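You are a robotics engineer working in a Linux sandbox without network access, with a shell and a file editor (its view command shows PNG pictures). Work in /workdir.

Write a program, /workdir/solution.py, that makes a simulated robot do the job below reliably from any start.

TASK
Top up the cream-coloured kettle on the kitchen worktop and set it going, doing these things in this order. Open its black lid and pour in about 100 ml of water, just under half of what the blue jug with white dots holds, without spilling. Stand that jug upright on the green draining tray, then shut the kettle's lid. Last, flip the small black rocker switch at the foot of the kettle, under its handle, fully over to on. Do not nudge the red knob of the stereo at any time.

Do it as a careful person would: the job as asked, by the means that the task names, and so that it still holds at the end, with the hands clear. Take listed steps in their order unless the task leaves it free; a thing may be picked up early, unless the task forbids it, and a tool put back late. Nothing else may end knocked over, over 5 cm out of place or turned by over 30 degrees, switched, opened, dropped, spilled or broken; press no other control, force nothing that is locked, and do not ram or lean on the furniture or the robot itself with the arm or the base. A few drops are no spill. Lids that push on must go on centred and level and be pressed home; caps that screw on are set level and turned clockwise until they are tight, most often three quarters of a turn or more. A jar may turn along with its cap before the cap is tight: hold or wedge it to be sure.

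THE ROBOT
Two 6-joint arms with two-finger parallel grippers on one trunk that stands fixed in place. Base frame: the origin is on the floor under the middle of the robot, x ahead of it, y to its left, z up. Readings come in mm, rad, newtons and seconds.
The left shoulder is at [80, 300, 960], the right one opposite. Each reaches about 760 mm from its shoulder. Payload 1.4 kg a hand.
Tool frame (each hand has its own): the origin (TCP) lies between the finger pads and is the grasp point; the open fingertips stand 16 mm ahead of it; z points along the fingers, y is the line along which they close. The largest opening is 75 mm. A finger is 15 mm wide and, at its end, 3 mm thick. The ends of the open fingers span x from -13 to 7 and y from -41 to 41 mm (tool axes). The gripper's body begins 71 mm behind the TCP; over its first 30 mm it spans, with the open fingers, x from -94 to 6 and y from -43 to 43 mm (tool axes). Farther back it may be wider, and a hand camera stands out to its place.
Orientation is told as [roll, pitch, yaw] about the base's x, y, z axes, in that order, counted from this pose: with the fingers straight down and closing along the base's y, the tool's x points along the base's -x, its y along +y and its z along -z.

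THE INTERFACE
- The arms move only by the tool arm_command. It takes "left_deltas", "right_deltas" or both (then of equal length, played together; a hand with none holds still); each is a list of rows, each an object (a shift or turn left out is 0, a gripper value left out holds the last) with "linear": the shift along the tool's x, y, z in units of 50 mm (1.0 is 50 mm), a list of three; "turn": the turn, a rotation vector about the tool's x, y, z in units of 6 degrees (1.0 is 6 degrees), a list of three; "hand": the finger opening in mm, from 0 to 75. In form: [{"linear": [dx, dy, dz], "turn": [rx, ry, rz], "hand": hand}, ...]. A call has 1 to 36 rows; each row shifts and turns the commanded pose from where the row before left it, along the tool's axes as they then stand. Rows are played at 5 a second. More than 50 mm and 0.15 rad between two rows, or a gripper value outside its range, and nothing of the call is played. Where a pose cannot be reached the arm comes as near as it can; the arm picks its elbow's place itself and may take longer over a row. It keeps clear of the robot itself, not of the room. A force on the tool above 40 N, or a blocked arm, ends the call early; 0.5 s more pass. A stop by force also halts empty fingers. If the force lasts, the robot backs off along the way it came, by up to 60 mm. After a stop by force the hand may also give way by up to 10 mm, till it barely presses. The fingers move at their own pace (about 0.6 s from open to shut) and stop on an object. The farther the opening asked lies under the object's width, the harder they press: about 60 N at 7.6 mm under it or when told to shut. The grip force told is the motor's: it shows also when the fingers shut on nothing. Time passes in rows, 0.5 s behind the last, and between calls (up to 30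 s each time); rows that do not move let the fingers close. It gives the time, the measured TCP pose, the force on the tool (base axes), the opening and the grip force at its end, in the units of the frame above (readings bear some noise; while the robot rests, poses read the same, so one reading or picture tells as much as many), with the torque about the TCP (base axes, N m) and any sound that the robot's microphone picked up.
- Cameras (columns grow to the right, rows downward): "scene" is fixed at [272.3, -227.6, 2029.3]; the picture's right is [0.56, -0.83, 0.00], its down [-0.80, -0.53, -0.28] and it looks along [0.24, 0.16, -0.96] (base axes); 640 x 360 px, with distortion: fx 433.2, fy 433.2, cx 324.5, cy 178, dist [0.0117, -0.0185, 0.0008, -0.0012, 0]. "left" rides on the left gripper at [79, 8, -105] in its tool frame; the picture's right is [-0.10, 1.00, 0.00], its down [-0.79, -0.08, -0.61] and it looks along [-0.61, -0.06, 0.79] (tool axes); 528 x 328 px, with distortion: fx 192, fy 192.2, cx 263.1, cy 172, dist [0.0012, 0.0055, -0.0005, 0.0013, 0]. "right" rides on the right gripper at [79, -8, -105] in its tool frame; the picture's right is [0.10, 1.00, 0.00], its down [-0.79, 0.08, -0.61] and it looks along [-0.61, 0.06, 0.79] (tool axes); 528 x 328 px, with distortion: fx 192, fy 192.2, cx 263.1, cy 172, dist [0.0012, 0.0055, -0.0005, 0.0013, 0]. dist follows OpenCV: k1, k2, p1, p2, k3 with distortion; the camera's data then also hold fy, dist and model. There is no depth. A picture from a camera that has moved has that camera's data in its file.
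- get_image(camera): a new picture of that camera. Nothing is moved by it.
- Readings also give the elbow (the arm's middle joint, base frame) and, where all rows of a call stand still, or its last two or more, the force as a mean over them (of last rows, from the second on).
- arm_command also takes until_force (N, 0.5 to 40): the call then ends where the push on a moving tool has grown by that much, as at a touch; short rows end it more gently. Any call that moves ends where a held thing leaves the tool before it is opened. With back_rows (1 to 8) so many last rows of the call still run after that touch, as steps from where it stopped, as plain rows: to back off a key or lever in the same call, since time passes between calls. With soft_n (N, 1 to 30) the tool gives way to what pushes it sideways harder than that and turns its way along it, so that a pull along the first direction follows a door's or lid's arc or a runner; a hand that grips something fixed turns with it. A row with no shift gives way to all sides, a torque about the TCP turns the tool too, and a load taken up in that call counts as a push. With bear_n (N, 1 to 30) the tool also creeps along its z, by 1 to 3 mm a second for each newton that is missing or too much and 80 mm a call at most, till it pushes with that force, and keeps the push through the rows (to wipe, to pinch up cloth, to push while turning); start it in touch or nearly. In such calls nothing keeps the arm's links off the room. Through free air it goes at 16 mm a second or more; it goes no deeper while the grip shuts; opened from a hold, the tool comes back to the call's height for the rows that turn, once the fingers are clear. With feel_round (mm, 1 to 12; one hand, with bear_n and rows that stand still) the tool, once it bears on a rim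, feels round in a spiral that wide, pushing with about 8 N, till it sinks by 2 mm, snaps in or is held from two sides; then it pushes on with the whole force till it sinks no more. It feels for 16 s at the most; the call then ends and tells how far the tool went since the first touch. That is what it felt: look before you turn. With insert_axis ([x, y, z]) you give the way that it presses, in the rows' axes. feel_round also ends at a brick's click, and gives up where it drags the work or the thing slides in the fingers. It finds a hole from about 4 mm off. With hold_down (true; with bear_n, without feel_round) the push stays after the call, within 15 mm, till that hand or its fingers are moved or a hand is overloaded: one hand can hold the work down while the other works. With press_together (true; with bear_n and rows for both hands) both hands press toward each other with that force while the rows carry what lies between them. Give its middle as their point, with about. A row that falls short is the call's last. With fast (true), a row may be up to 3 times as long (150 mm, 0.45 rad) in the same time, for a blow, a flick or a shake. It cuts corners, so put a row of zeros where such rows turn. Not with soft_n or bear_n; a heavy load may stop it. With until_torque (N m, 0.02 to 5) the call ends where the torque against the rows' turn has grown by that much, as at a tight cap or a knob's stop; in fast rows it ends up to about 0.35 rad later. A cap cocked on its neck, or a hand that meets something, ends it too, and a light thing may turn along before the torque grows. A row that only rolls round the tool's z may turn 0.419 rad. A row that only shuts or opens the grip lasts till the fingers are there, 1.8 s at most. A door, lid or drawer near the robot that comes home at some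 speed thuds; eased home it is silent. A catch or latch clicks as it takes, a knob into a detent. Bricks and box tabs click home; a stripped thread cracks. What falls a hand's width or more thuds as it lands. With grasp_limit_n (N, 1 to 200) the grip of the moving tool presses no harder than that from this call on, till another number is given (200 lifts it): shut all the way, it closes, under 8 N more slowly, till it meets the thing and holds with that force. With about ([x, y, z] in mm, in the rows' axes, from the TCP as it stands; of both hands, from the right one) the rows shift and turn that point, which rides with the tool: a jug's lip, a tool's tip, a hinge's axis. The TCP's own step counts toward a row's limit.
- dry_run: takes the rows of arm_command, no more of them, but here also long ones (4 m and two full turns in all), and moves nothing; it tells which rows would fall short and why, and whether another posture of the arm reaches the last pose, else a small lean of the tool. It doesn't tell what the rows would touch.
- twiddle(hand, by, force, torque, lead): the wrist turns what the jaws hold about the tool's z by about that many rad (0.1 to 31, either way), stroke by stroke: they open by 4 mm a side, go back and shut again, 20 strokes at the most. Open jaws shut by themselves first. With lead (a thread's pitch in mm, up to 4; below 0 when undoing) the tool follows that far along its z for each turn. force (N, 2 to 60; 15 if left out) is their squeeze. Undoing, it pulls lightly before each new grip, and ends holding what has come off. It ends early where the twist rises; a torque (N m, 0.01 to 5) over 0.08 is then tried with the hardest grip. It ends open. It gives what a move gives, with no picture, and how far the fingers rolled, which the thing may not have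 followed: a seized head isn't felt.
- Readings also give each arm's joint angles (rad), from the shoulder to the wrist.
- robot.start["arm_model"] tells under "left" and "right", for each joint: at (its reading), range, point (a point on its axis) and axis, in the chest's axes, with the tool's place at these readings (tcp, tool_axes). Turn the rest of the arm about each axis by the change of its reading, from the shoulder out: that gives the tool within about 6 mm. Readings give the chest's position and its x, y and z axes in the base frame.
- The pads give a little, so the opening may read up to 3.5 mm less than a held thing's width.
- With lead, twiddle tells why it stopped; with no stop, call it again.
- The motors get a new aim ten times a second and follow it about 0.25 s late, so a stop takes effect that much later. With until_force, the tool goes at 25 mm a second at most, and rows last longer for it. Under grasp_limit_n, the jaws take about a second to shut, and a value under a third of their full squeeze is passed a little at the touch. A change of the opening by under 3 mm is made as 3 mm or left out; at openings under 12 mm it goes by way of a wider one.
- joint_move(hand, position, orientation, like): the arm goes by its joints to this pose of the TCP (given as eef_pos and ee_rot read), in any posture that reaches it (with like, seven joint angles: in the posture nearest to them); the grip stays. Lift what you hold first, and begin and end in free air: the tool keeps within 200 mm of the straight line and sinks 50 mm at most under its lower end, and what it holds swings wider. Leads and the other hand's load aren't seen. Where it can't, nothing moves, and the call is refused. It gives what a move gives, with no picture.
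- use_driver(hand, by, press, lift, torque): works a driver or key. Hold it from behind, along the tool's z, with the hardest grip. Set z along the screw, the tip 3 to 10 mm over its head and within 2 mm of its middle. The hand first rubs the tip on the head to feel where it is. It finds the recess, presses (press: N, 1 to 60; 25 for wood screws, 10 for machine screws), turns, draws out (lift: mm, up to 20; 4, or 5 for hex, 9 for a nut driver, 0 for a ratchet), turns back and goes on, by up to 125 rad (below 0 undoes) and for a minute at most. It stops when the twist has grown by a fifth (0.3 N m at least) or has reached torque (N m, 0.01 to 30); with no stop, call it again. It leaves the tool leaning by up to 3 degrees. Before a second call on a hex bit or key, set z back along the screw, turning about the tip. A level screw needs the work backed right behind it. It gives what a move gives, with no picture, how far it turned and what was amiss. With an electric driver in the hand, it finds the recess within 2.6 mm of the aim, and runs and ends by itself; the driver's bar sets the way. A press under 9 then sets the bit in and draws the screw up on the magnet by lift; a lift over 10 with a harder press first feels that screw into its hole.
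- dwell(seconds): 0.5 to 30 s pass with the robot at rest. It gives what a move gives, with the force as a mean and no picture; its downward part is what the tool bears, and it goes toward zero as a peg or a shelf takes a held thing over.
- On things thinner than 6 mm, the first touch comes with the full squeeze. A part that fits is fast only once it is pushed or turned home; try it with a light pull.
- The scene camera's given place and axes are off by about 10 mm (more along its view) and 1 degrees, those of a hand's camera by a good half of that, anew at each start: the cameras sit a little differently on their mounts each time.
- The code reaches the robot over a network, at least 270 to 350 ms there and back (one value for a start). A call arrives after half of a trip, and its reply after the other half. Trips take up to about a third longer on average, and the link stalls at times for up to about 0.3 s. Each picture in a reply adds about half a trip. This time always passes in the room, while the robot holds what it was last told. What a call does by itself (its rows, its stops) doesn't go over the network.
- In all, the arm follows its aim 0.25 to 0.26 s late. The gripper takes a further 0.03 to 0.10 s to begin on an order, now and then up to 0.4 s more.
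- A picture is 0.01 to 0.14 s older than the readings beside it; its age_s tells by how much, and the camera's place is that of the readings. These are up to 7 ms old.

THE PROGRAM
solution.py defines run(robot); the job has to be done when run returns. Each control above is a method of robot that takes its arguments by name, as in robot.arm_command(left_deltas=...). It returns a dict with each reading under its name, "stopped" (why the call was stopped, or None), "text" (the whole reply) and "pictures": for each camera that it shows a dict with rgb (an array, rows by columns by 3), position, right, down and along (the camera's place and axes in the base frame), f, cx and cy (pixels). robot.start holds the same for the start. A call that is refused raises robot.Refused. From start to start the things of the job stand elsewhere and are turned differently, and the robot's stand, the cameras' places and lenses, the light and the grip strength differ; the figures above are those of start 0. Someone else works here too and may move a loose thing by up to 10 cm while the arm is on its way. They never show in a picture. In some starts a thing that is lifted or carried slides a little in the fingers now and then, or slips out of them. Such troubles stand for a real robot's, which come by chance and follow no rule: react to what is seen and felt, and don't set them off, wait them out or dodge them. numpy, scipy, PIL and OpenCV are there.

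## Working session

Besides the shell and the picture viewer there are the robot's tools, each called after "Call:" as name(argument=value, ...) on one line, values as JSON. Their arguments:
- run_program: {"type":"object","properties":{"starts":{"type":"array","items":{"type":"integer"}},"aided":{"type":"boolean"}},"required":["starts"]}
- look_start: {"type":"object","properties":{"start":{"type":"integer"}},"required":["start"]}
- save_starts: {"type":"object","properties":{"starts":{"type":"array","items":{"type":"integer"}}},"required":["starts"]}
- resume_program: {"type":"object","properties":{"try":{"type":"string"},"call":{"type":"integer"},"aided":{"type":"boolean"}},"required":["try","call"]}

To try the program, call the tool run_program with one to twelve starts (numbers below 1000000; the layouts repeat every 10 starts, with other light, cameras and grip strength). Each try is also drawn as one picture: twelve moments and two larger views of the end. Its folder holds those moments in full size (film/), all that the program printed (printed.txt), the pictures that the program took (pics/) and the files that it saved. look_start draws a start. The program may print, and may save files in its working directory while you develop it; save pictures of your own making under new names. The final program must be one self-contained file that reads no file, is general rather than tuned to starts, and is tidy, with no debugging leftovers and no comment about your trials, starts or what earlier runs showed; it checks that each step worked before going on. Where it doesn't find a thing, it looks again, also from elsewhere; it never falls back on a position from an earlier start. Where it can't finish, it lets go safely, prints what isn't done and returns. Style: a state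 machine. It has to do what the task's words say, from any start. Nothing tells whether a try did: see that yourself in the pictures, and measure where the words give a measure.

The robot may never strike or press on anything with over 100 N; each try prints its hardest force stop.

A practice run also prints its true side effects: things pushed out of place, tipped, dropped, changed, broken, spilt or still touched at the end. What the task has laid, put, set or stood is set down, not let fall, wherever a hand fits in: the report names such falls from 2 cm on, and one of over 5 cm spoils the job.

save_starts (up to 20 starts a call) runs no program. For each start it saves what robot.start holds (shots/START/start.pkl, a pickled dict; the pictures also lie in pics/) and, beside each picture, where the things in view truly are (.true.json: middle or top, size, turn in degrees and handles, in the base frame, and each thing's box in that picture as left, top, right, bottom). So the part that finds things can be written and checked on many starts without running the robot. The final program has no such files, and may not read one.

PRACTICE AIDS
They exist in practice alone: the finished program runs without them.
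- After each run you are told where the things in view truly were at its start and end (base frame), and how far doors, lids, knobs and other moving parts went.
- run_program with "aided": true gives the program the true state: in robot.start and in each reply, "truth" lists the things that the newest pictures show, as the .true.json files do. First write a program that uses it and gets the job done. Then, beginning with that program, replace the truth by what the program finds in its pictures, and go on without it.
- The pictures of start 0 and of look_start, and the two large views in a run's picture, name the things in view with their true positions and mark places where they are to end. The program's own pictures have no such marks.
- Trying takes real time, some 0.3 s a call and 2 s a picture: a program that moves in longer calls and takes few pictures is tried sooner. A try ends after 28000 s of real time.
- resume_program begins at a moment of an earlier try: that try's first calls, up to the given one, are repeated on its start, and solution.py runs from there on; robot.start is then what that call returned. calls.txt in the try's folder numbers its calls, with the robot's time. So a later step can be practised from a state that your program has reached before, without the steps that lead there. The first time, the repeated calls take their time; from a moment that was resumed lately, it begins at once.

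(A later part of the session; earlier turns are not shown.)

View /workdir/pics/z.png

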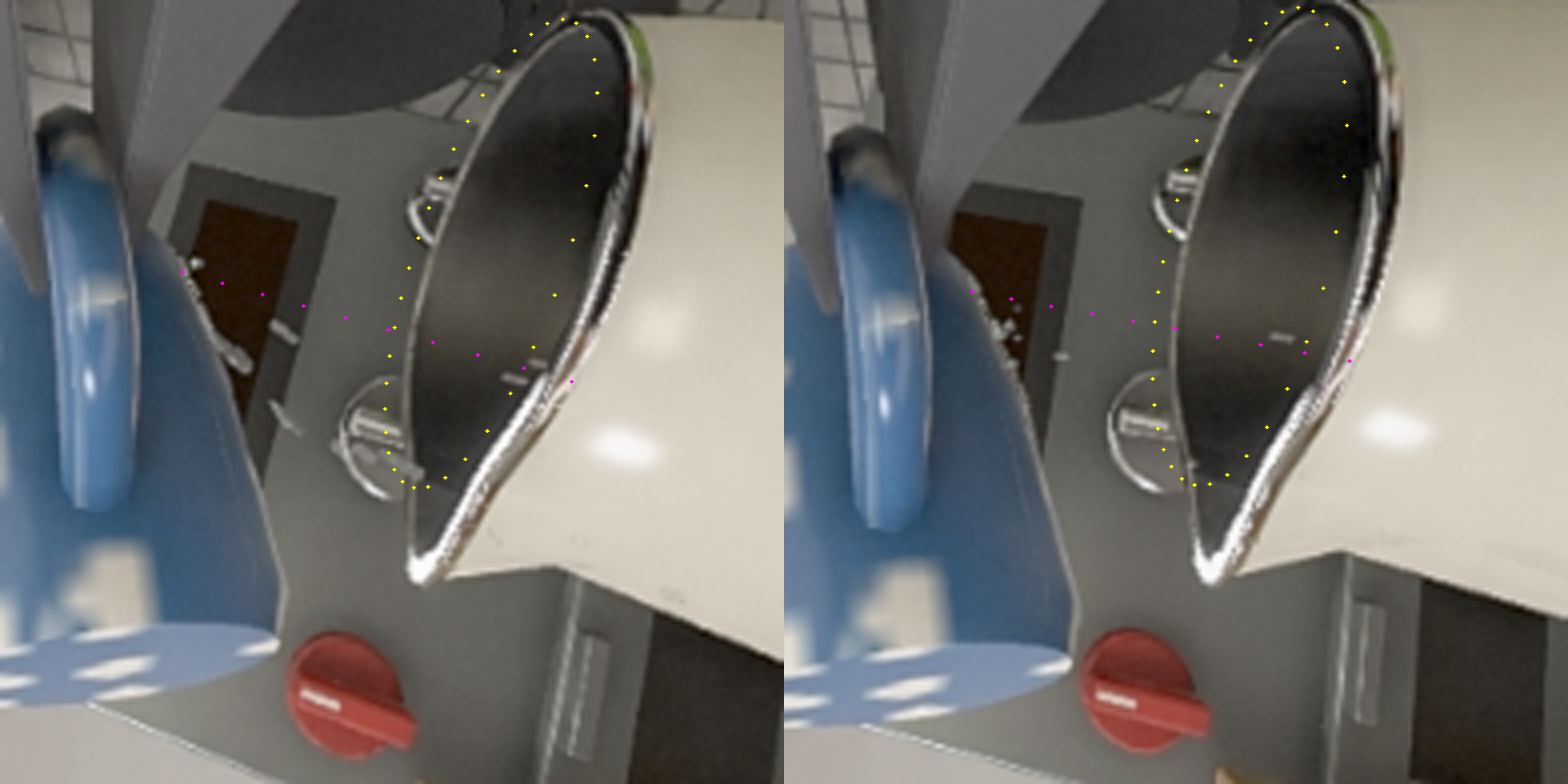

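View /workdir/runs/019_start0/film.png

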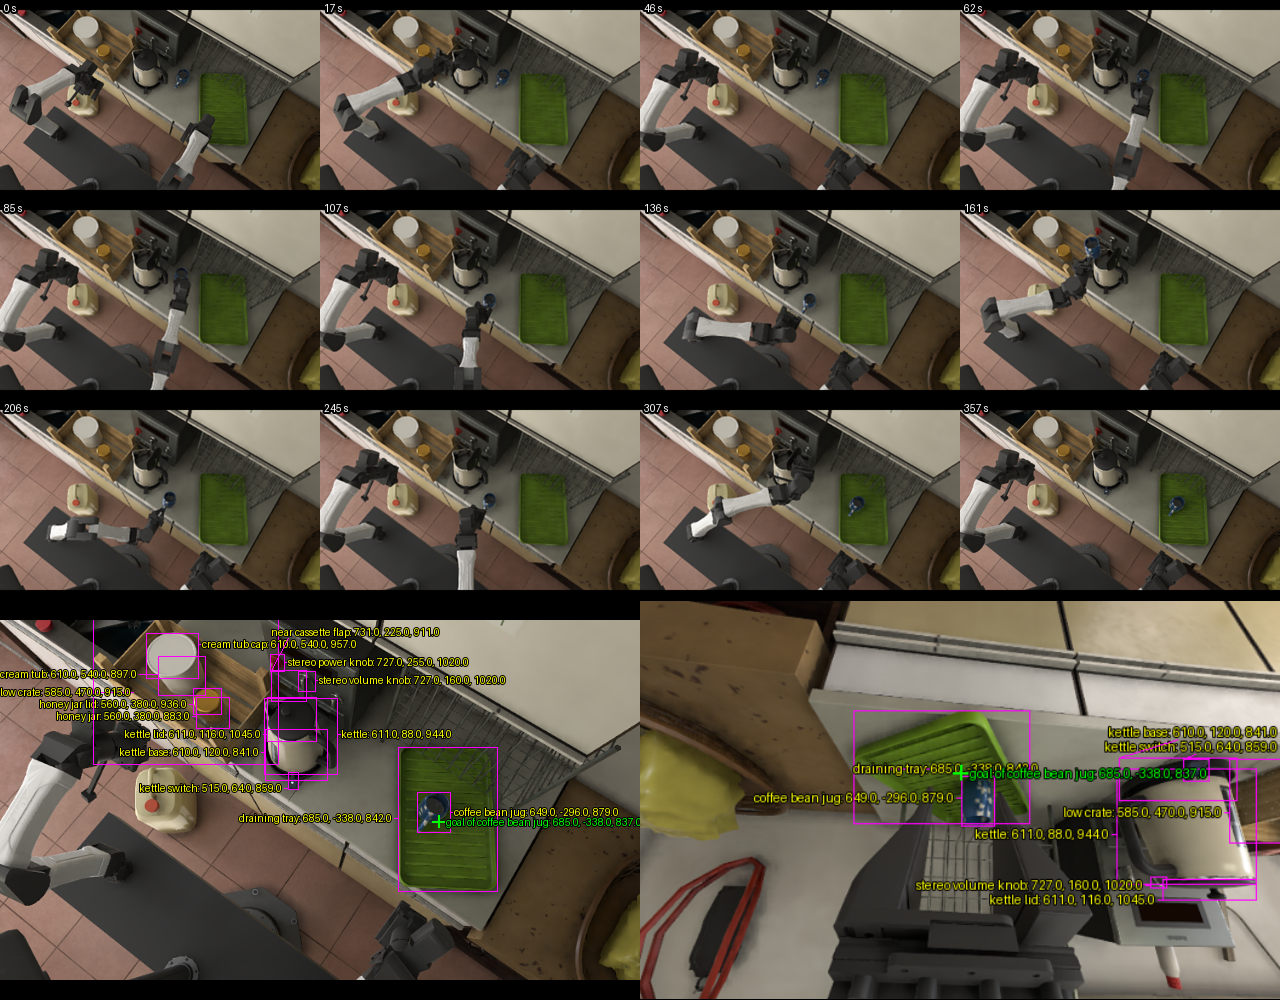

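```bash
cd /workdir && ls && wc -l src/*.py && cat mk.sh && cat harness.py && cat dev.py
```

```text
bundle.py
dev.py
e1.py
fitfing.py
fitj.py
fitk.py
fitl.py
harness.py
lib0.py
lib0b.py
mk.sh
pics
runs
sheet.py
shots
solution.py
src
src_v1
start0
t1.py
t10.py
t11.py
t12.py
t13.py
t14.py
t15.py
t16.py
t17.py
t18.py
t19.py
t2.py
t3.py
t4.py
t5.py
t6.py
t7.py
t8.py
t9.py
tab.py
util.py
vis0.py
   96 src/a_geom.py
  222 src/b_view.py
   51 src/c_hand.py
  160 src/d_arm.py
  222 src/e_things.py
   45 src/f_room.py
  349 src/g_job.py
 1145 total
#!/bin/bash
# mk.sh [final|quiet|verbose] [extra file]
cd /workdir
python3 - "$@" <<'P'
import glob,sys,re
mode=sys.argv[1]
s='\n\n\n'.join(open(f).read().strip('\n') for f in sorted(glob.glob('src/[a-g]_*.py')))+'\n'
if mode!='final':
    job=open('src/g_job.py').read();job=job[job.index('# ---- the states'):]
    if '# ---- the machine' in job: job=job[:job.index('# ---- the machine')]
    st=[n for n in re.findall(r'    def (\w+)\(self\)',job) if n!='run']
    s+=f'\nVERBOSE={mode=="verbose"}\nSTATES_TRACED={st}\n'
    if len(sys.argv)>2: s+=open(sys.argv[2]).read()
    s+=open('harness.py').read()
open('solution.py','w').write(s);compile(s,'solution.py','exec')
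P

# ---- development harness
import pickle as _pk, traceback as _tb, builtins as _bi, time as _time
np.set_printoptions(precision=1,suppress=True,linewidth=220)
_LOG=[];_T={};_NOW={'t':0,'state':'','n':0};_F=[]
def _p(*a): _F.append(' '.join(map(str,a)))
class _Spy:
    def __init__(s,r): s.r=r;s.start=r.start;s.Refused=r.Refused
    def _do(s,f,**k):
        r=getattr(s.r,f)(**k);_NOW['n']+=1
        if 't' in r:_NOW['t']=r['t']
        _T.update({t['name']:t for t in r.get('truth',[])});_NOW['r']=r
        ex=[l for l in r['text'].split('\n') if f in('arm_command','dwell') and l.strip() and not l.startswith(('left_','right_','chest','t:','stops so')) and 'joints allow' not in l]
        if ex:_p('   TEXT',_NOW['n'],str(ex)[:300])
        return r
    def arm_command(s,**k): return s._do('arm_command',**k)
    def get_image(s,**k): return s._do('get_image',**k)
    def dwell(s,**k): return s._do('dwell',**k)
    def dry_run(s,**k): return s._do('dry_run',**k)
def _fmt(x):
    if isinstance(x,Pose): return f'P({x.p} yaw {x.yaw:.1f} tilt {x.tilt:.1f})'
    if isinstance(x,tuple): return '('+', '.join(map(_fmt,x))+')'
    if isinstance(x,(float,np.floating)): return f'{x:.2f}'
    return str(x)
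def _truth(n):
    t=_T.get(n)
    if not t:return ''
    if 'now' in t:return f" TRUE {t['now']}"
    c=vec(*t['centre'])-(31.3 if n=='kettle' else 22.5)*heading(t['yaw']);return f" TRUE {c[:2]} z {t['foot_top_z'][0]} yaw {t['yaw']} tilt {t['tilt']}"
def _trace(n,tn=None):
    f=globals()[n]
    def g(*a,**k):
        r=f(*a,**k);_p('  ',n,_fmt(r),_truth(tn(a) if callable(tn) else tn))
        if isinstance(a[0],View): _LOG[-1]['calls'].append((n,r,[getattr(x,"__name__",x) for x in a[1:]]))
        return r
    globals()[n]=g
_trace('find_kettle','kettle');_trace('find_jug','coffee bean jug');_trace('find_held_jug','coffee bean jug');_trace('water_level');_trace('jug_from_above')
_trace('find_angle',lambda a:'kettle lid' if a[2] is lid_pose else 'kettle switch')
_look=Arm.look
def _l(s):
    v=_look(s);_p(f"  look{len(_LOG)} {s.name} #{_NOW['n']} t={_NOW['t']} at",s.pose.p,'flex',np.degrees(s.flex),'open',s.opening)
    _LOG.append(dict(state=_NOW['state'],cam=s.name,pic=_NOW['r']['pictures'][s.name],camera=(v.camera.p,v.camera.R),tool=(s.pose.p,s.pose.R),opening=s.opening,T=dict(_T),calls=[],t=_NOW['t'],n=_NOW['n']));return v
Arm.look=_l
_move=Arm.move
def _m(s,*g,**k):
    r=_move(s,*g,**k)
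    _p(f"    move {s.name[0]} #{_NOW['n']}",g[-1].p,'err',s.pose.p-g[-1].p,np.degrees(rotvec_of(s.pose.R@g[-1].R.T)),'trim',s.trim[:3],'lag %.0f'%s.command.gap(s.read)[0],'F',_NOW['r'][s.name+'_ft_force']);return r
Arm.move=_m
_fing=Arm.fingers
def _f(s,*a):
    r=_fing(s,*a)
    if a[0]==0:_p('   shut',r,_NOW['r'][s.name+'_gripper_force'])
    return r
Arm.fingers=_f
def _st(n):
    f=getattr(Job,n)
    def g(s):
        _p(f"== {n} #{_NOW['n']} t={_NOW['t']}");_NOW['state']=n
        try:r=f(s)
        except Trouble as e: _p('   TROUBLE',e);raise
        if n=='gauge':_p('   ML',_fmt((s.first_ml,s.now_ml)))
        return r
    setattr(Job,n,g)
for _n in STATES_TRACED:_st(_n)
def _plain(x):
    if isinstance(x,Pose):return ('P',x.p,x.R)
    if isinstance(x,(tuple,list)):return type(x)(map(_plain,x))
    return x
_run=run
def run(robot):
    try:_run(_Spy(robot))
    except Exception:_p(_tb.format_exc());print('EXC',_tb.format_exc().strip().split('\n')[-1])
    _p('calls',_NOW['n'],'t',_NOW['t'],'cpu',_time.process_time())
    for e in _LOG:e['calls']=_plain(e['calls'])
    _pk.dump(_LOG,open('log.pkl','wb'));open('log.txt','w').write('\n'.join(_F)+'\n')
import glob,pickle,json
for f in sorted(glob.glob('/workdir/src/[a-f]_*.py')): exec(compile(open(f).read(),f,'exec'))
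np.set_printoptions(precision=2,suppress=True,linewidth=200)
def start_of(s):
    d=pickle.load(open(f'shots/{s}/start.pkl','rb'));T={}
    for c in ('scene','left','right'):
        for t in json.load(open(f'shots/{s}/pics/000_{c}.true.json'))['things']: T[t['name']]=t
    return d,T
def read_pose(r,h): return Pose(r[h+'_eef_pos'],Rotation.from_euler('xyz',r[h+'_ee_rot']).as_matrix()@TOOL_DOWN)
def draw(view,rows,z=3,size=None,gamma=.65,centre=None,flip=True,col=(0,255,255),extra=None):
    px=view.project(rows[:,:3]);ok=(rows[:,10]>0);sh=view.shows(px)
    inb=ok&(px[:,0]>0)&(px[:,0]<view.width)&(px[:,1]>0)&(px[:,1]<view.height)
    w,h=size or (210,160)
    c=np.array(centre) if centre is not None else ((px[inb].min(0)+px[inb].max(0))/2 if inb.any() else np.array([264,164]))
    x0,y0=(c-[w/2,h/2]).round().astype(int)
    im=cv2.copyMakeBorder(view.rgb[...,::-1],400,400,400,400,0)[y0+400:y0+400+h,x0+400:x0+400+w]
    im=cv2.resize((255*(im/255.)**gamma).astype(np.uint8),(int(w*z),int(h*z)),interpolation=cv2.INTER_CUBIC)
    for u,s in zip(px[ok],sh[ok]):
        cv2.circle(im,tuple((((u-[x0,y0]+.5)*z-.5)*8).round().astype(int)),10,col if s else (0,0,255),-1,cv2.LINE_AA,3)
    if extra is not None:
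        for u in extra: cv2.circle(im,tuple((((u-[x0,y0]+.5)*z-.5)*8).round().astype(int)),10,(255,0,255),-1,cv2.LINE_AA,3)
    return np.ascontiguousarray(im[::-1,::-1]) if flip else im
def tile(ims,cols=3,out='pics/z.png'):
    ims=list(ims)
    while len(ims)%cols: ims.append(ims[0]*0)
    cv2.imwrite(out,np.vstack([np.hstack(ims[i:i+cols]) for i in range(0,len(ims),cols)]))
def label(im,t): cv2.putText(im,str(t),(4,14),0,.45,(0,0,0),3);cv2.putText(im,str(t),(4,14),0,.45,(255,255,255),1);return im
_M={}
def mounts(s):
    if s not in _M:
        d,T=start_of(s);_M[s]={}
        for h in('left','right'):
            v=View(d['pictures'][h]);v.camera=nom=read_pose(d,h).inv()@v.camera
            _M[s][h]=(nom,calibrate_mount(v,d[h+'_opening'])[0])
    return _M[s]
def views(run,cams=('left','right')):
    out=[]
    for f in sorted(glob.glob(f'runs/{run:03d}_*/log.pkl')):
      s=int(f.split('start')[1].split('/')[0]);run_flex={}
      for rec in pickle.load(open(f,'rb')):
        n,c,r=rec[:3];st=rec[3] if len(rec)>3 else {}
        if c not in cams:continue
        v=View(r['pictures'][c]);v.cam=c;v.T={t['name']:t for t in r.get('truth',[])};v.state=st;v.s=s;v.run=run;v.name=n
        if c!='scene':
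            nom,true=mounts(s)[c];tool=v.camera@nom.inv();v.read=tool;v.camera=tool@true
            for P in hand_hulls(st.get(c+'_opening',75)):v.cover(tool(P))
            f0=run_flex.get(c);g=tool@flex_pose(np.zeros(3) if f0 is None else f0);v.camera=g@true
            Q,sd=room_tilt(v,g.R,vec(2,2,4) if f0 is None else vec(1.5,1.5,1.5));v.sd=sd;v.flex=rotvec_of(tool.R.T@Q@g.R)
            run_flex[c]=v.flex if f0 is None else .7*f0+.3*v.flex
            v.tool=tool@flex_pose(v.flex);v.camera=v.tool@true
        out.append(v)
    return out
def unplain(x):
    if isinstance(x,tuple) and len(x)==3 and isinstance(x[0],str) and x[0]=='P': return Pose(x[1],x[2])
    if isinstance(x,(tuple,list)): return type(x)(map(unplain,x))
    return x
def logs(pat):
    out=[]
    for f in sorted(glob.glob(f'runs/{pat}/log.pkl')):
        for i,e in enumerate(pickle.load(open(f,'rb'))):
            v=View(e['pic']);v.camera=Pose(*e['camera']);v.tool=Pose(*e['tool']);v.opening=e['opening'];v.T=e['T'];v.state=e['state'];v.cam=e['cam']
            for h in hand_hulls(v.opening): v.cover(v.tool(h))
            v.calls=unplain(e['calls']);v.name=f.split('/')[1]+f':{i}';v.i=i;v.e=e;out.append(v)
    return out
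def called(v,n):
    r=[c[1] for c in v.calls if c[0]==n];return r[-1] if r else None
```

```bash
cd /workdir && cat src/g_job.py
```

```text
# ------------------------------------------------------------------ a hand at work

PARKED = {"left": Pose((320, 340, 1050), aim(0, 60)), "right": Pose((330, -370, 1050), aim(0, 60))}
LOOKOUTS = {"left": [Pose((370, 170, 1070), aim(0, 52)), Pose((370, 60, 1080), aim(5, 55)),
                     Pose((360, 280, 1090), aim(-20, 55))],
            "right": [Pose((380, -220, 1060), aim(12, 54)), Pose((390, -100, 1080), aim(0, 56)),
                      Pose((400, -340, 1060), aim(25, 52))]}


def backed(pose, distance):
    return pose @ Pose((0, 0, -distance))


def handle_hold(dip, depth=13, height=57, slant=0):
    """The tool on the jug's handle, in the jug's frame, with the TCP depth mm past the bar."""
    return Pose(vec(JUG_BAR, 0, height) + depth * heading(180 + slant), aim(180 + slant, dip))


def jug_weight(ml):
    return 1.6 + 0.0098 * ml


class Hand(Arm):
    """An arm with the things' poses as it has seen them: each arm has small errors of its own."""

    def __init__(self, robot, name):
        super().__init__(robot, name)
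        self.kettle = self.jug = None
        self.held = None        # the jug in the tool's frame while it is carried
        self.trail = []         # the poses that the jug has been carried through

    def park(self):
        self.move(PARKED[self.name])

    def see_kettle(self, view, span=20, yaw_span=8):
        kettle, share = find_kettle(view, self.kettle, span, yaw_span)
        if share > 0.55:
            self.kettle = kettle
        return share > 0.55

    def see_jug(self, view, span=20, yaw_span=8):
        jug, share = find_jug(view, self.jug, span, yaw_span)
        if share > 0.42:
            self.jug = jug
        return share > 0.42

    def face_jug(self, hold, opening):
        """Bring the open fingers round the jug's handle, having seen from close by that it is still there."""
        self.fingers(opening)
        for _ in range(3):
            before = self.jug
            self.reach(backed(self.jug @ hold, 52), within=4)
            view = self.look()
            self.see_kettle(view, 10)
            if not self.see_jug(view):
                break
            if self.jug.gap(before)[0] < 15:
                self.reach(backed(self.jug @ hold, 28), within=3, speed=60)
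                return self.reach(self.jug @ hold, within=3, speed=35)
        raise Trouble("the jug is not where it was")

    def see_held_jug(self):
        view = self.look()
        jug, share = find_held_jug(view, self.pose @ self.held)
        if self.opening < 5 or share < 0.3:
            self.held, self.load = None, 0.0
            raise Trouble("the jug has left the fingers")
        self.held = self.pose.inv() @ jug
        return jug

    def tool_for(self, jug):
        return jug @ self.held.inv()

    def carry(self, *poses, speed=70, rate=15):
        self.trail += poses
        self.move(*map(self.tool_for, poses), speed=speed, rate=rate)

    def pick_up(self, hold, height, ml):
        self.face_jug(hold, 40)
        if not 6 < self.fingers(0) < 18:
            raise Trouble("the jug's handle is not between the fingers")
        self.held, self.trail = hold.inv(), []
        self.load, self.load_centre = jug_weight(ml), self.held(vec(8, 0, 35))
        self.move(self.tool_for(self.jug.shifted((height + 16) * UP)), self.tool_for(self.jug.shifted(height * UP)),
                  speed=40, rate=10)
        self.trail = [self.jug.shifted(height * UP)]
        self.see_held_jug()

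    def put_down(self, place):
        self.move(self.tool_for(place.shifted(28 * UP)), speed=50, rate=15)
        self.see_held_jug()
        self.reach(self.tool_for(place.shifted(14 * UP)), within=4, speed=25, rate=10)
        self.move(self.tool_for(place), speed=15)
        self.load, self.trim = 0.0, np.zeros(6)
        self.move(self.tool_for(place.shifted(-2 * UP)), speed=20, rate=5)
        self.fingers(40)
        self.jug, self.held = place, None
        self.move(backed(self.pose, 55), speed=50)


# ------------------------------------------------------------------ the job

WANTED_ML, SHORT_ML = 100.0, 15.0
TRAY_FLOOR = 7.0
GAUGE_VIEWS = [Pose((54, -24, 149), aim(0, 40, 75)), Pose((25, -42, 150), aim(15, 40, 90))]


class Job:
    """A state machine: each state is a method that does one step, checks it and names the next state."""

    def __init__(self, robot):
        self.robot = robot
        self.left, self.right = Hand(robot, "left"), Hand(robot, "right")
        self.tray = None                # as the right hand sees it
        self.first_ml = self.now_ml = None
        self.pours = 0

    # ---- the kettle and its lid

    def front_view(self, side=30):
        """The left hand stands before the kettle and looks at all of it."""
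        left = self.left
        left.move(Pose(left.kettle.p + [-185, side, 225], aim(-side / 3.5, 48)))
        view = left.look()
        if not (left.see_kettle(view) or left.see_kettle(view, 120, 45)):
            raise Trouble("the kettle is not where it was")
        return view

    def knob_hold(self, angle):
        return self.left.kettle @ lid_pose(angle) @ Pose(KNOB + [0, -2, 1.5], aim(80, 18))

    def lid_angle(self, view):
        return find_angle(view, self.left.kettle, lid_pose, lid_outline, np.arange(-3, 88.0))

    def swing_lid(self, start, end):
        left = self.left
        left.fingers(55)
        left.reach(backed(self.knob_hold(start), 130), backed(self.knob_hold(start), 65), within=4)
        if not left.see_kettle(left.look(), 12):
            raise Trouble("the kettle is not seen before its lid")
        left.reach(backed(self.knob_hold(start), 30), speed=60)
        left.reach(self.knob_hold(start), speed=40, within=2.5)
        if not 17 < left.fingers(0, 25) < 28:
            raise Trouble("the lid's knob is not between the fingers")
        left.move(*(self.knob_hold(angle) for angle in np.linspace(start, end, 12)[1:]), speed=40, rate=22)
        left.fingers(50)
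        left.move(backed(self.knob_hold(end), 70), speed=70)
        return self.lid_angle(left.look())

    # ---- the jug

    def gap(self, tool, opening, back=70):
        """The right hand's clearance at a pose and on its way in."""
        points = np.vstack([backed(tool, b)(hand_points(opening)) for b in range(0, back + 1, 10)])
        kettle = self.right.kettle
        return min(clearance(points, kettle, self.tray), points[:, 2].min() - kettle.p[2])

    def station(self):
        """A free place at the front of the worktop, where a hand's camera can hang before the edge."""
        kettle = self.right.kettle
        places = [standing(*kettle.p + [-68, y, 0], 184) for y in range(-200, -139, 10)]
        return max(places, key=lambda place: clearance(
            np.vstack([place(JUG_POINTS), (place @ handle_hold(3))(hand_points(40))]), kettle, self.tray))

    def pouring_pose(self, tilt):
        """The jug over the kettle, tipped to the left hand's right with its lip as low as it safely goes."""
        azimuth = 22
        way = heading(azimuth - 90)
        height = np.interp(tilt, (0, 25, 45, 65, 90), (125, 114, 88, 60, 48))
        lip = self.left.kettle(vec(-5, 0, KETTLE_RIM + height)) - 17 * way
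        upright = standing(*lip - JUG_LIP * way - JUG_HEIGHT * UP, azimuth + 180)
        return upright.turned(about(np.cross(UP, way), tilt), lip)

    def tip(self, start, end, rate):
        left = self.left
        left.load = min(left.load, jug_weight(volume_kept(end)))
        left.move(*(left.tool_for(self.pouring_pose(tilt)) for tilt in np.linspace(start, end, 7)[1:]),
                  speed=40, rate=rate)

    # ---- the states

    def find_kettle(self):
        left = self.left
        for lookout in LOOKOUTS["left"]:
            left.move(lookout)
            left.kettle = standing(650, 130, WORKTOP + 5, -90)
            if left.see_kettle(left.look(), 200, 60):
                return "open_lid"
        raise Trouble("the kettle is not seen")

    def open_lid(self):
        self.front_view()
        angle, share = self.swing_lid(0, LID_OPEN - 1)
        if angle < 72:
            raise Trouble("the lid is not open")
        self.left.move(backed(self.knob_hold(LID_OPEN), 140), PARKED["left"])
        return "find_jug"

    def find_jug(self):
        right = self.right
        for lookout in LOOKOUTS["right"]:
            right.move(lookout)
            view = right.look()
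            right.kettle, self.tray = right.kettle or self.left.kettle, TrayMap(view)
            if right.see_kettle(view, 50) and self.tray.area > 40000:
                right.jug = standing(650, -100, right.kettle.p[2], 180)
                if right.see_jug(view, 250, 90):
                    return "free_handle"
        raise Trouble("the jug or the tray is not seen")

    def free_handle(self):
        """Where the hand has no room to grip the handle squarely, take it from the side and swing it out."""
        right = self.right
        if self.gap(right.jug @ handle_hold(35), 40) > 14:
            return "fetch_jug"
        holds = [handle_hold(dip, -3, height, slant) for dip in (28, 32, 36) for height in (58, 64)
                 for slant in (-45, -35, 25, 35, 45)]
        hold = max(holds, key=lambda h: self.gap(right.jug @ h, 32))
        right.face_jug(hold, 32)
        if not 6 < right.fingers(0, 6) < 26:
            raise Trouble("the jug's handle is not between the fingers")
        swung = right.jug @ standing(0, 0, 0, 28 * np.sign(-hold.R[1, 2]))
        goal = (right.jug @ hold).shifted(swung(vec(JUG_BAR, 0, 0)) - right.jug(vec(JUG_BAR, 0, 0)))
        right.trim = np.zeros(6)
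        right.move(goal, speed=20)
        right.settle(goal, 4, 1)
        right.fingers(36)
        right.move(backed(right.pose, 55), speed=50)
        right.jug = swung
        if not right.see_jug(right.look(), 30, 30):
            raise Trouble("the jug is not where it was")
        return "fetch_jug"

    def fetch_jug(self):
        right = self.right
        right.pick_up(handle_hold(35), 42, self.now_ml or 170)
        lifted, station = right.trail[0], self.station()
        lane = min(right.kettle.p[1] - 208, lifted.p[1])
        right.carry(standing(lifted.p[0] - 15, lane, lifted.p[2], lifted.yaw),
                    standing(station.p[0] + 20, lane, lifted.p[2], station.yaw), speed=60)
        right.put_down(station)
        return "gauge"

    def gauge(self):
        right, levels = self.right, []
        via = Pose(right.jug.p + [-130, -10, 175], aim(10, 38))
        right.move(via)
        right.fingers(20)
        for stand in GAUGE_VIEWS:
            stand = stand.shifted(right.jug.p)
            right.reach(backed(stand, 70), stand, within=6)
            view = right.look()
            jug, share = jug_from_above(view, find_jug(view, right.jug, 30, 8)[0])
            levels.append(water_level(view, jug))
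            right.move(backed(stand, 70))
        right.move(via)
        level = np.median([level for level, step in levels])
        self.now_ml = volume_under(level * UP, UP)
        self.first_ml = self.first_ml or self.now_ml
        if self.pours >= 1:
            return "stand_jug"
        right.park()
        return "pour"

    def pour(self):
        left = self.left
        left.jug = self.right.jug.shifted(left.kettle.p - self.right.kettle.p)
        via = Pose(left.jug.p + [-150, 0, 190], aim(0, 30))
        left.move(via)
        left.see_jug(left.look(), 30)
        left.pick_up(handle_hold(3), 30, self.now_ml)
        station, kettle, upright = left.jug, left.kettle, self.pouring_pose(0)
        left.carry(standing(*kettle.p + [-95, -170, 100], station.yaw),
                   standing(*kettle.p + [-125, -90, 235], 188), standing(*kettle.p + [-115, 0, 255], 195), upright,
                   speed=80)
        left.see_held_jug()
        left.settle(left.tool_for(upright), 5)
        brim, final = tilt_keeping(self.now_ml) - 12, tilt_keeping(self.first_ml - WANTED_ML)
        self.tip(0, brim, 12)
        left.see_held_jug()
        left.settle(left.tool_for(self.pouring_pose(brim)), 4)
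        self.pours += 1
        self.tip(brim, final - 5, 4)
        left.see_held_jug()
        left.settle(left.tool_for(self.pouring_pose(final - 5)), 3)
        self.tip(final - 5, final, 3)
        left.settle(left.tool_for(self.pouring_pose(final)), 3, 2)
        self.robot.dwell(seconds=4)
        left.see_held_jug()
        self.tip(final, 0, 20)
        left.carry(*left.trail[::-1], speed=80)
        left.put_down(station)
        left.move(via, PARKED["left"])
        return "gauge"

    def stand_jug(self):
        right = self.right
        right.pick_up(handle_hold(36), 52, self.now_ml)
        lifted = right.trail[0]
        spots = grid(np.arange(540, 681, 10), np.arange(-560, 200, 10), [right.jug.p[2] + TRAY_FLOOR])
        merit = np.minimum(-self.tray.distance(spots), 95) - 0.05 * np.linalg.norm(spots - lifted.p, axis=1)
        place = standing(*spots[merit.argmax()], 180)
        right.carry(place.shifted(45 * UP))
        right.put_down(place)
        right.move(backed(right.pose, 60))
        if not right.see_jug(right.look()):
            raise Trouble("the jug does not stand on the tray")
        right.park()
        return "shut_lid"

    def shut_lid(self):
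        self.front_view()
        self.swing_lid(LID_OPEN, -1)
        self.left.move(backed(self.knob_hold(0), 130))
        self.lid_angle(self.front_view(-50))
        return "switch_on"

    def switch_on(self):
        left = self.left
        view = self.front_view()
        find_angle(view, left.kettle, switch_pose, switch_outline, np.arange(-4, 20.0))
        left.fingers(0, 10)

        def over_switch(height):
            tip = (left.kettle @ SWITCH)(vec(116, 0, 41 + height))
            return Pose(tip - aim(15, 45) @ vec(6, 0, 15), aim(15, 45))

        left.reach(backed(over_switch(25), 60), over_switch(25), within=3, speed=100)
        left.see_kettle(left.look(), 12)
        left.reach(over_switch(8), speed=30)
        for depth in (-4, -10, -16, -22, -28, -34):
            left.move(over_switch(depth), speed=15)
        left.move(over_switch(25), backed(over_switch(25), 60), speed=50)
        find_angle(self.front_view(), left.kettle, switch_pose, switch_outline, np.arange(-4, 20.0))
        left.park()
        return "done"

    # ---- the machine

    def run(self):
        for hand in (self.left, self.right):
            hand.park()
        state = "find_kettle"
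        while state != "done":
            state = getattr(self, state)()


def run(robot):
    Job(robot).run()
```

```bash
cd /workdir && cat src/a_geom.py src/d_arm.py
```

```text
import itertools

import cv2
import numpy as np
from scipy.spatial.transform import Rotation

UP = np.array([0.0, 0.0, 1.0])
TOOL_DOWN = np.diag([-1.0, 1.0, -1.0])


# ------------------------------------------------------------------ geometry

def vec(*values):
    return np.array(values, float)


def unit(v):
    return v / np.maximum(np.linalg.norm(v, axis=-1, keepdims=True), 1e-9)


def turn(rotvec):
    return cv2.Rodrigues(np.asarray(rotvec, float))[0]


def rotvec_of(matrix):
    return Rotation.from_matrix(matrix).as_rotvec()


def about(axis, degrees):
    return turn(np.radians(degrees) * np.asarray(axis, float))


def heading(degrees):
    return vec(np.cos(np.radians(degrees)), np.sin(np.radians(degrees)), 0)


def bearing(v):
    return np.degrees(np.arctan2(v[1], v[0]))


def wrap(degrees):
    return (degrees + 180) % 360 - 180


def aim(azimuth, dip, roll=0.0):
    """Tool axes with the fingers pointing along azimuth, dip degrees below level."""
    return about(UP, azimuth) @ about([0, 1, 0], dip - 90) @ TOOL_DOWN @ about(UP, roll)


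def grid(*axes):
    return np.array(list(itertools.product(*axes)), float)


class Pose:
    """A rigid frame: pose(points) maps points out of it, a @ b chains two."""

    def __init__(self, p=(0, 0, 0), R=np.eye(3)):
        self.p, self.R = np.array(p, float), np.array(R, float)

    def __call__(self, points):
        return np.asarray(points, float) @ self.R.T + self.p

    def __matmul__(self, other):
        return Pose(self(other.p), self.R @ other.R)

    def inv(self):
        return Pose(-self.R.T @ self.p, self.R.T)

    def shifted(self, by):
        return Pose(self.p + by, self.R)

    def turned(self, rotation, centre):
        return Pose(centre + rotation @ (self.p - centre), rotation @ self.R)

    def toward(self, other, part):
        return Pose(self.p + part * (other.p - self.p),
                    self.R @ turn(part * rotvec_of(self.R.T @ other.R)))

    def gap(self, other):
        """Distance in mm and angle in degrees to another pose."""
        return (np.linalg.norm(other.p - self.p),
                np.degrees(np.linalg.norm(rotvec_of(self.R.T @ other.R))))

    @property
    def yaw(self):
        return bearing(self.R[:, 0])

    @property
    def tilt(self):
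        return np.degrees(np.arccos(np.clip(self.R[2, 2], -1, 1)))


def standing(x, y, z, yaw):
    return Pose((x, y, z), about(UP, yaw))


# ------------------------------------------------------------------ the arms

MOST_TRIM = vec(22, 22, 25, 0.08, 0.08, 0.08)


class Kinematics:
    """One arm's joints, for telling beforehand what it can reach."""

    JOINTS = [0, 1, 3, 4, 5, 6]
    STIFFNESS = 1000 * vec(80, 80, 80, 10, 10, 10)      # N mm a radian

    def __init__(self, start, hand):
        model = start["arm_model"][hand]
        chest = Pose(start["chest position"], np.transpose(start["chest axes"]))
        self.at, self.limits, point, axis = (np.array(model[k], float)[self.JOINTS]
                                             for k in ("at", "range", "point", "axis"))
        self.points, self.axes = chest(point), unit(axis @ chest.R.T)
        self.tool = chest @ Pose(model["tcp"], turn(rotvec_of(np.transpose(model["tool_axes"]))))

    def forward(self, angles):
        link, points, axes = Pose(), [], []
        for point, axis, angle in zip(self.points, self.axes, angles - self.at):
            points.append(link(point))
            axes.append(link.R @ axis)
            link = link @ Pose().turned(turn(axis * angle), point)
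        return link @ self.tool, np.array(points), np.array(axes)

    def solve(self, goal, angles=(0, 0.6, 1.4, 0, 1.57, 0)):
        """Joint angles for a pose, or None where it is out of reach."""
        angles = np.array(angles, float)
        for _ in range(40):
            tool, points, axes = self.forward(angles)
            error = np.r_[(goal.p - tool.p) / 200, rotvec_of(goal.R @ tool.R.T)]
            if np.linalg.norm(error) < 2e-3:
                return angles
            jacobian = np.vstack([np.cross(axes, tool.p - points).T / 200, axes.T])
            step = np.linalg.solve(jacobian.T @ jacobian + 1e-3 * np.eye(6), jacobian.T @ error)
            angles = np.clip(angles + step * min(1, 0.4 / np.abs(step).max()), *self.limits.T)
        return None

    def against(self, pose, angles, weight, centre):
        """Where the soft joints have to aim so that the tool stands at a pose under a weight."""
        solved = self.solve(pose, angles)
        angles = angles if solved is None else solved
        tool, points, axes = self.forward(angles)
        torques = weight * np.cross(axes, tool(centre) - points) @ UP
        return self.forward(angles + torques / self.STIFFNESS)[0] @ tool.inv() @ pose


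class Trouble(Exception):
    """A step has not worked."""


class Arm:
    """One arm. Its poses are those of the real tool: the readings, put right by what its camera sees."""

    def __init__(self, robot, name):
        self.robot, self.name = robot, name
        self.kinematics = Kinematics(robot.start, name)
        self.take_readings(robot.start)
        self.command = self.read
        self.flex, self.flex_known = np.zeros(3), False
        self.trim = np.zeros(6)         # what the command is ahead to beat the friction: mm and rad, base axes
        self.load, self.load_centre = 0.0, np.zeros(3)
        view = View(robot.start["pictures"][name])
        view.camera = self.nominal_mount = self.read.inv() @ view.camera
        self.mount = calibrate_mount(view, self.opening)[0]

    def take_readings(self, reply):
        turned = Rotation.from_euler("xyz", reply[self.name + "_ee_rot"]).as_matrix()
        self.read = Pose(reply[self.name + "_eef_pos"], turned @ TOOL_DOWN)
        self.opening = reply[self.name + "_opening"]
        self.angles = np.array(reply[self.name + "_joint angles"])[Kinematics.JOINTS]

    @property
    def pose(self):
        return self.read @ flex_pose(self.flex)

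    def command_for(self, goal):
        read = goal @ flex_pose(self.flex).inv()
        if self.load:
            read = self.kinematics.against(read, self.angles, self.load, self.load_centre)
        return Pose(read.p + self.trim[:3], turn(self.trim[3:]) @ read.R)

    def send(self, rows, **options):
        """Play rows; tells whether all of them were within reach."""
        for i in range(0, len(rows), 36):
            try:
                reply = self.robot.arm_command(**{self.name + "_deltas": rows[i:i + 36]}, **options)
            except self.robot.Refused as refusal:
                self.start_afresh()
                raise Trouble(f"the {self.name} arm refused a move: {refusal}")
            self.take_readings(reply)
            if reply["stopped"]:
                self.command, self.trim = self.read, np.zeros(6)
                raise Trouble(f"the {self.name} arm was stopped: {reply['stopped']}")
            if "out of reach" in reply["text"]:
                self.start_afresh()
                return False
        return True

    def start_afresh(self):
        """After rows that were not all played, the command is told from where the tool stands."""
        self.trim = np.zeros(6)
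        self.command = self.command_for(self.pose)

    def move(self, *goals, speed=150, rate=35):
        """Lead the tool through some poses in one smooth run, at mm and degrees a second."""
        self.trim *= np.exp(-(self.pose.gap(goals[-1])[0] / 100) ** 2)
        corners = [self.command] + [self.command_for(goal) for goal in goals]
        gaps = np.array([a.gap(b) for a, b in zip(corners, corners[1:])])
        times = np.r_[0, np.cumsum((gaps / [speed, rate]).max(1) + 1e-6)]
        count = int(times[-1] * 5) + 3
        pace = np.minimum(np.minimum(np.arange(count) + 1, count - np.arange(count)), 3)
        rows = []
        for at in np.interp(np.cumsum(pace) / pace.sum() * times[-1], times, np.arange(len(corners))):
            i = min(int(at), len(goals) - 1)
            pose = corners[i].toward(corners[i + 1], at - i)
            step, self.command = self.command.inv() @ pose, pose
            rows.append({"linear": (step.p / 50).tolist(), "turn": (rotvec_of(step.R) / np.radians(6)).tolist()})
        reached = self.send(rows)
        distance, angle = self.pose.gap(goals[-1])
        if distance > 60 or angle > 15:
            self.start_afresh()
            raise Trouble(f"the {self.name} hand does not get where it should")
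        return reached

    def settle(self, goal, within=2.0, tries=4):
        """Make up for the joints' friction till the tool stands at the goal; gives the distance left."""
        for _ in range(tries):
            distance, angle = self.pose.gap(goal)
            if distance < within and angle < 0.5 * within:
                break
            self.trim += 0.8 * np.r_[goal.p - self.pose.p, rotvec_of(goal.R @ self.pose.R.T)]
            self.trim = np.clip(self.trim, -MOST_TRIM, MOST_TRIM)
            if not self.move(goal, speed=40, rate=10):
                break
        return self.pose.gap(goal)[0]

    def reach(self, *goals, within=2.0, **pace):
        self.move(*goals, **pace)
        if self.settle(goals[-1], within) > within + 8:
            raise Trouble(f"the {self.name} hand does not get where it should")

    def fingers(self, opening, force=200):
        self.send([{"hand": opening}] * (2 if force == 200 else 5), grasp_limit_n=force)
        return self.opening

    def look(self):
        """A picture from the hand's camera; the room's straight edges in it tell how the hand is really turned."""
        view = View(self.robot.get_image(camera=self.name)["pictures"][self.name])
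        self.read = view.camera @ self.nominal_mount.inv()
        view.camera = self.pose @ self.mount
        for hull in hand_hulls(self.opening):
            view.cover(self.pose(hull))
        rotation, doubt = room_tilt(view, self.pose.R, vec(1.5, 1.5, 1.5) if self.flex_known else vec(2, 2, 4))
        if doubt < 0.6 and (not self.flex_known or np.linalg.norm(rotvec_of(rotation)) < np.radians(4)):
            self.flex, self.flex_known = rotvec_of(self.read.R.T @ rotation @ self.pose.R), True
        view.camera = self.pose @ self.mount
        return view
```

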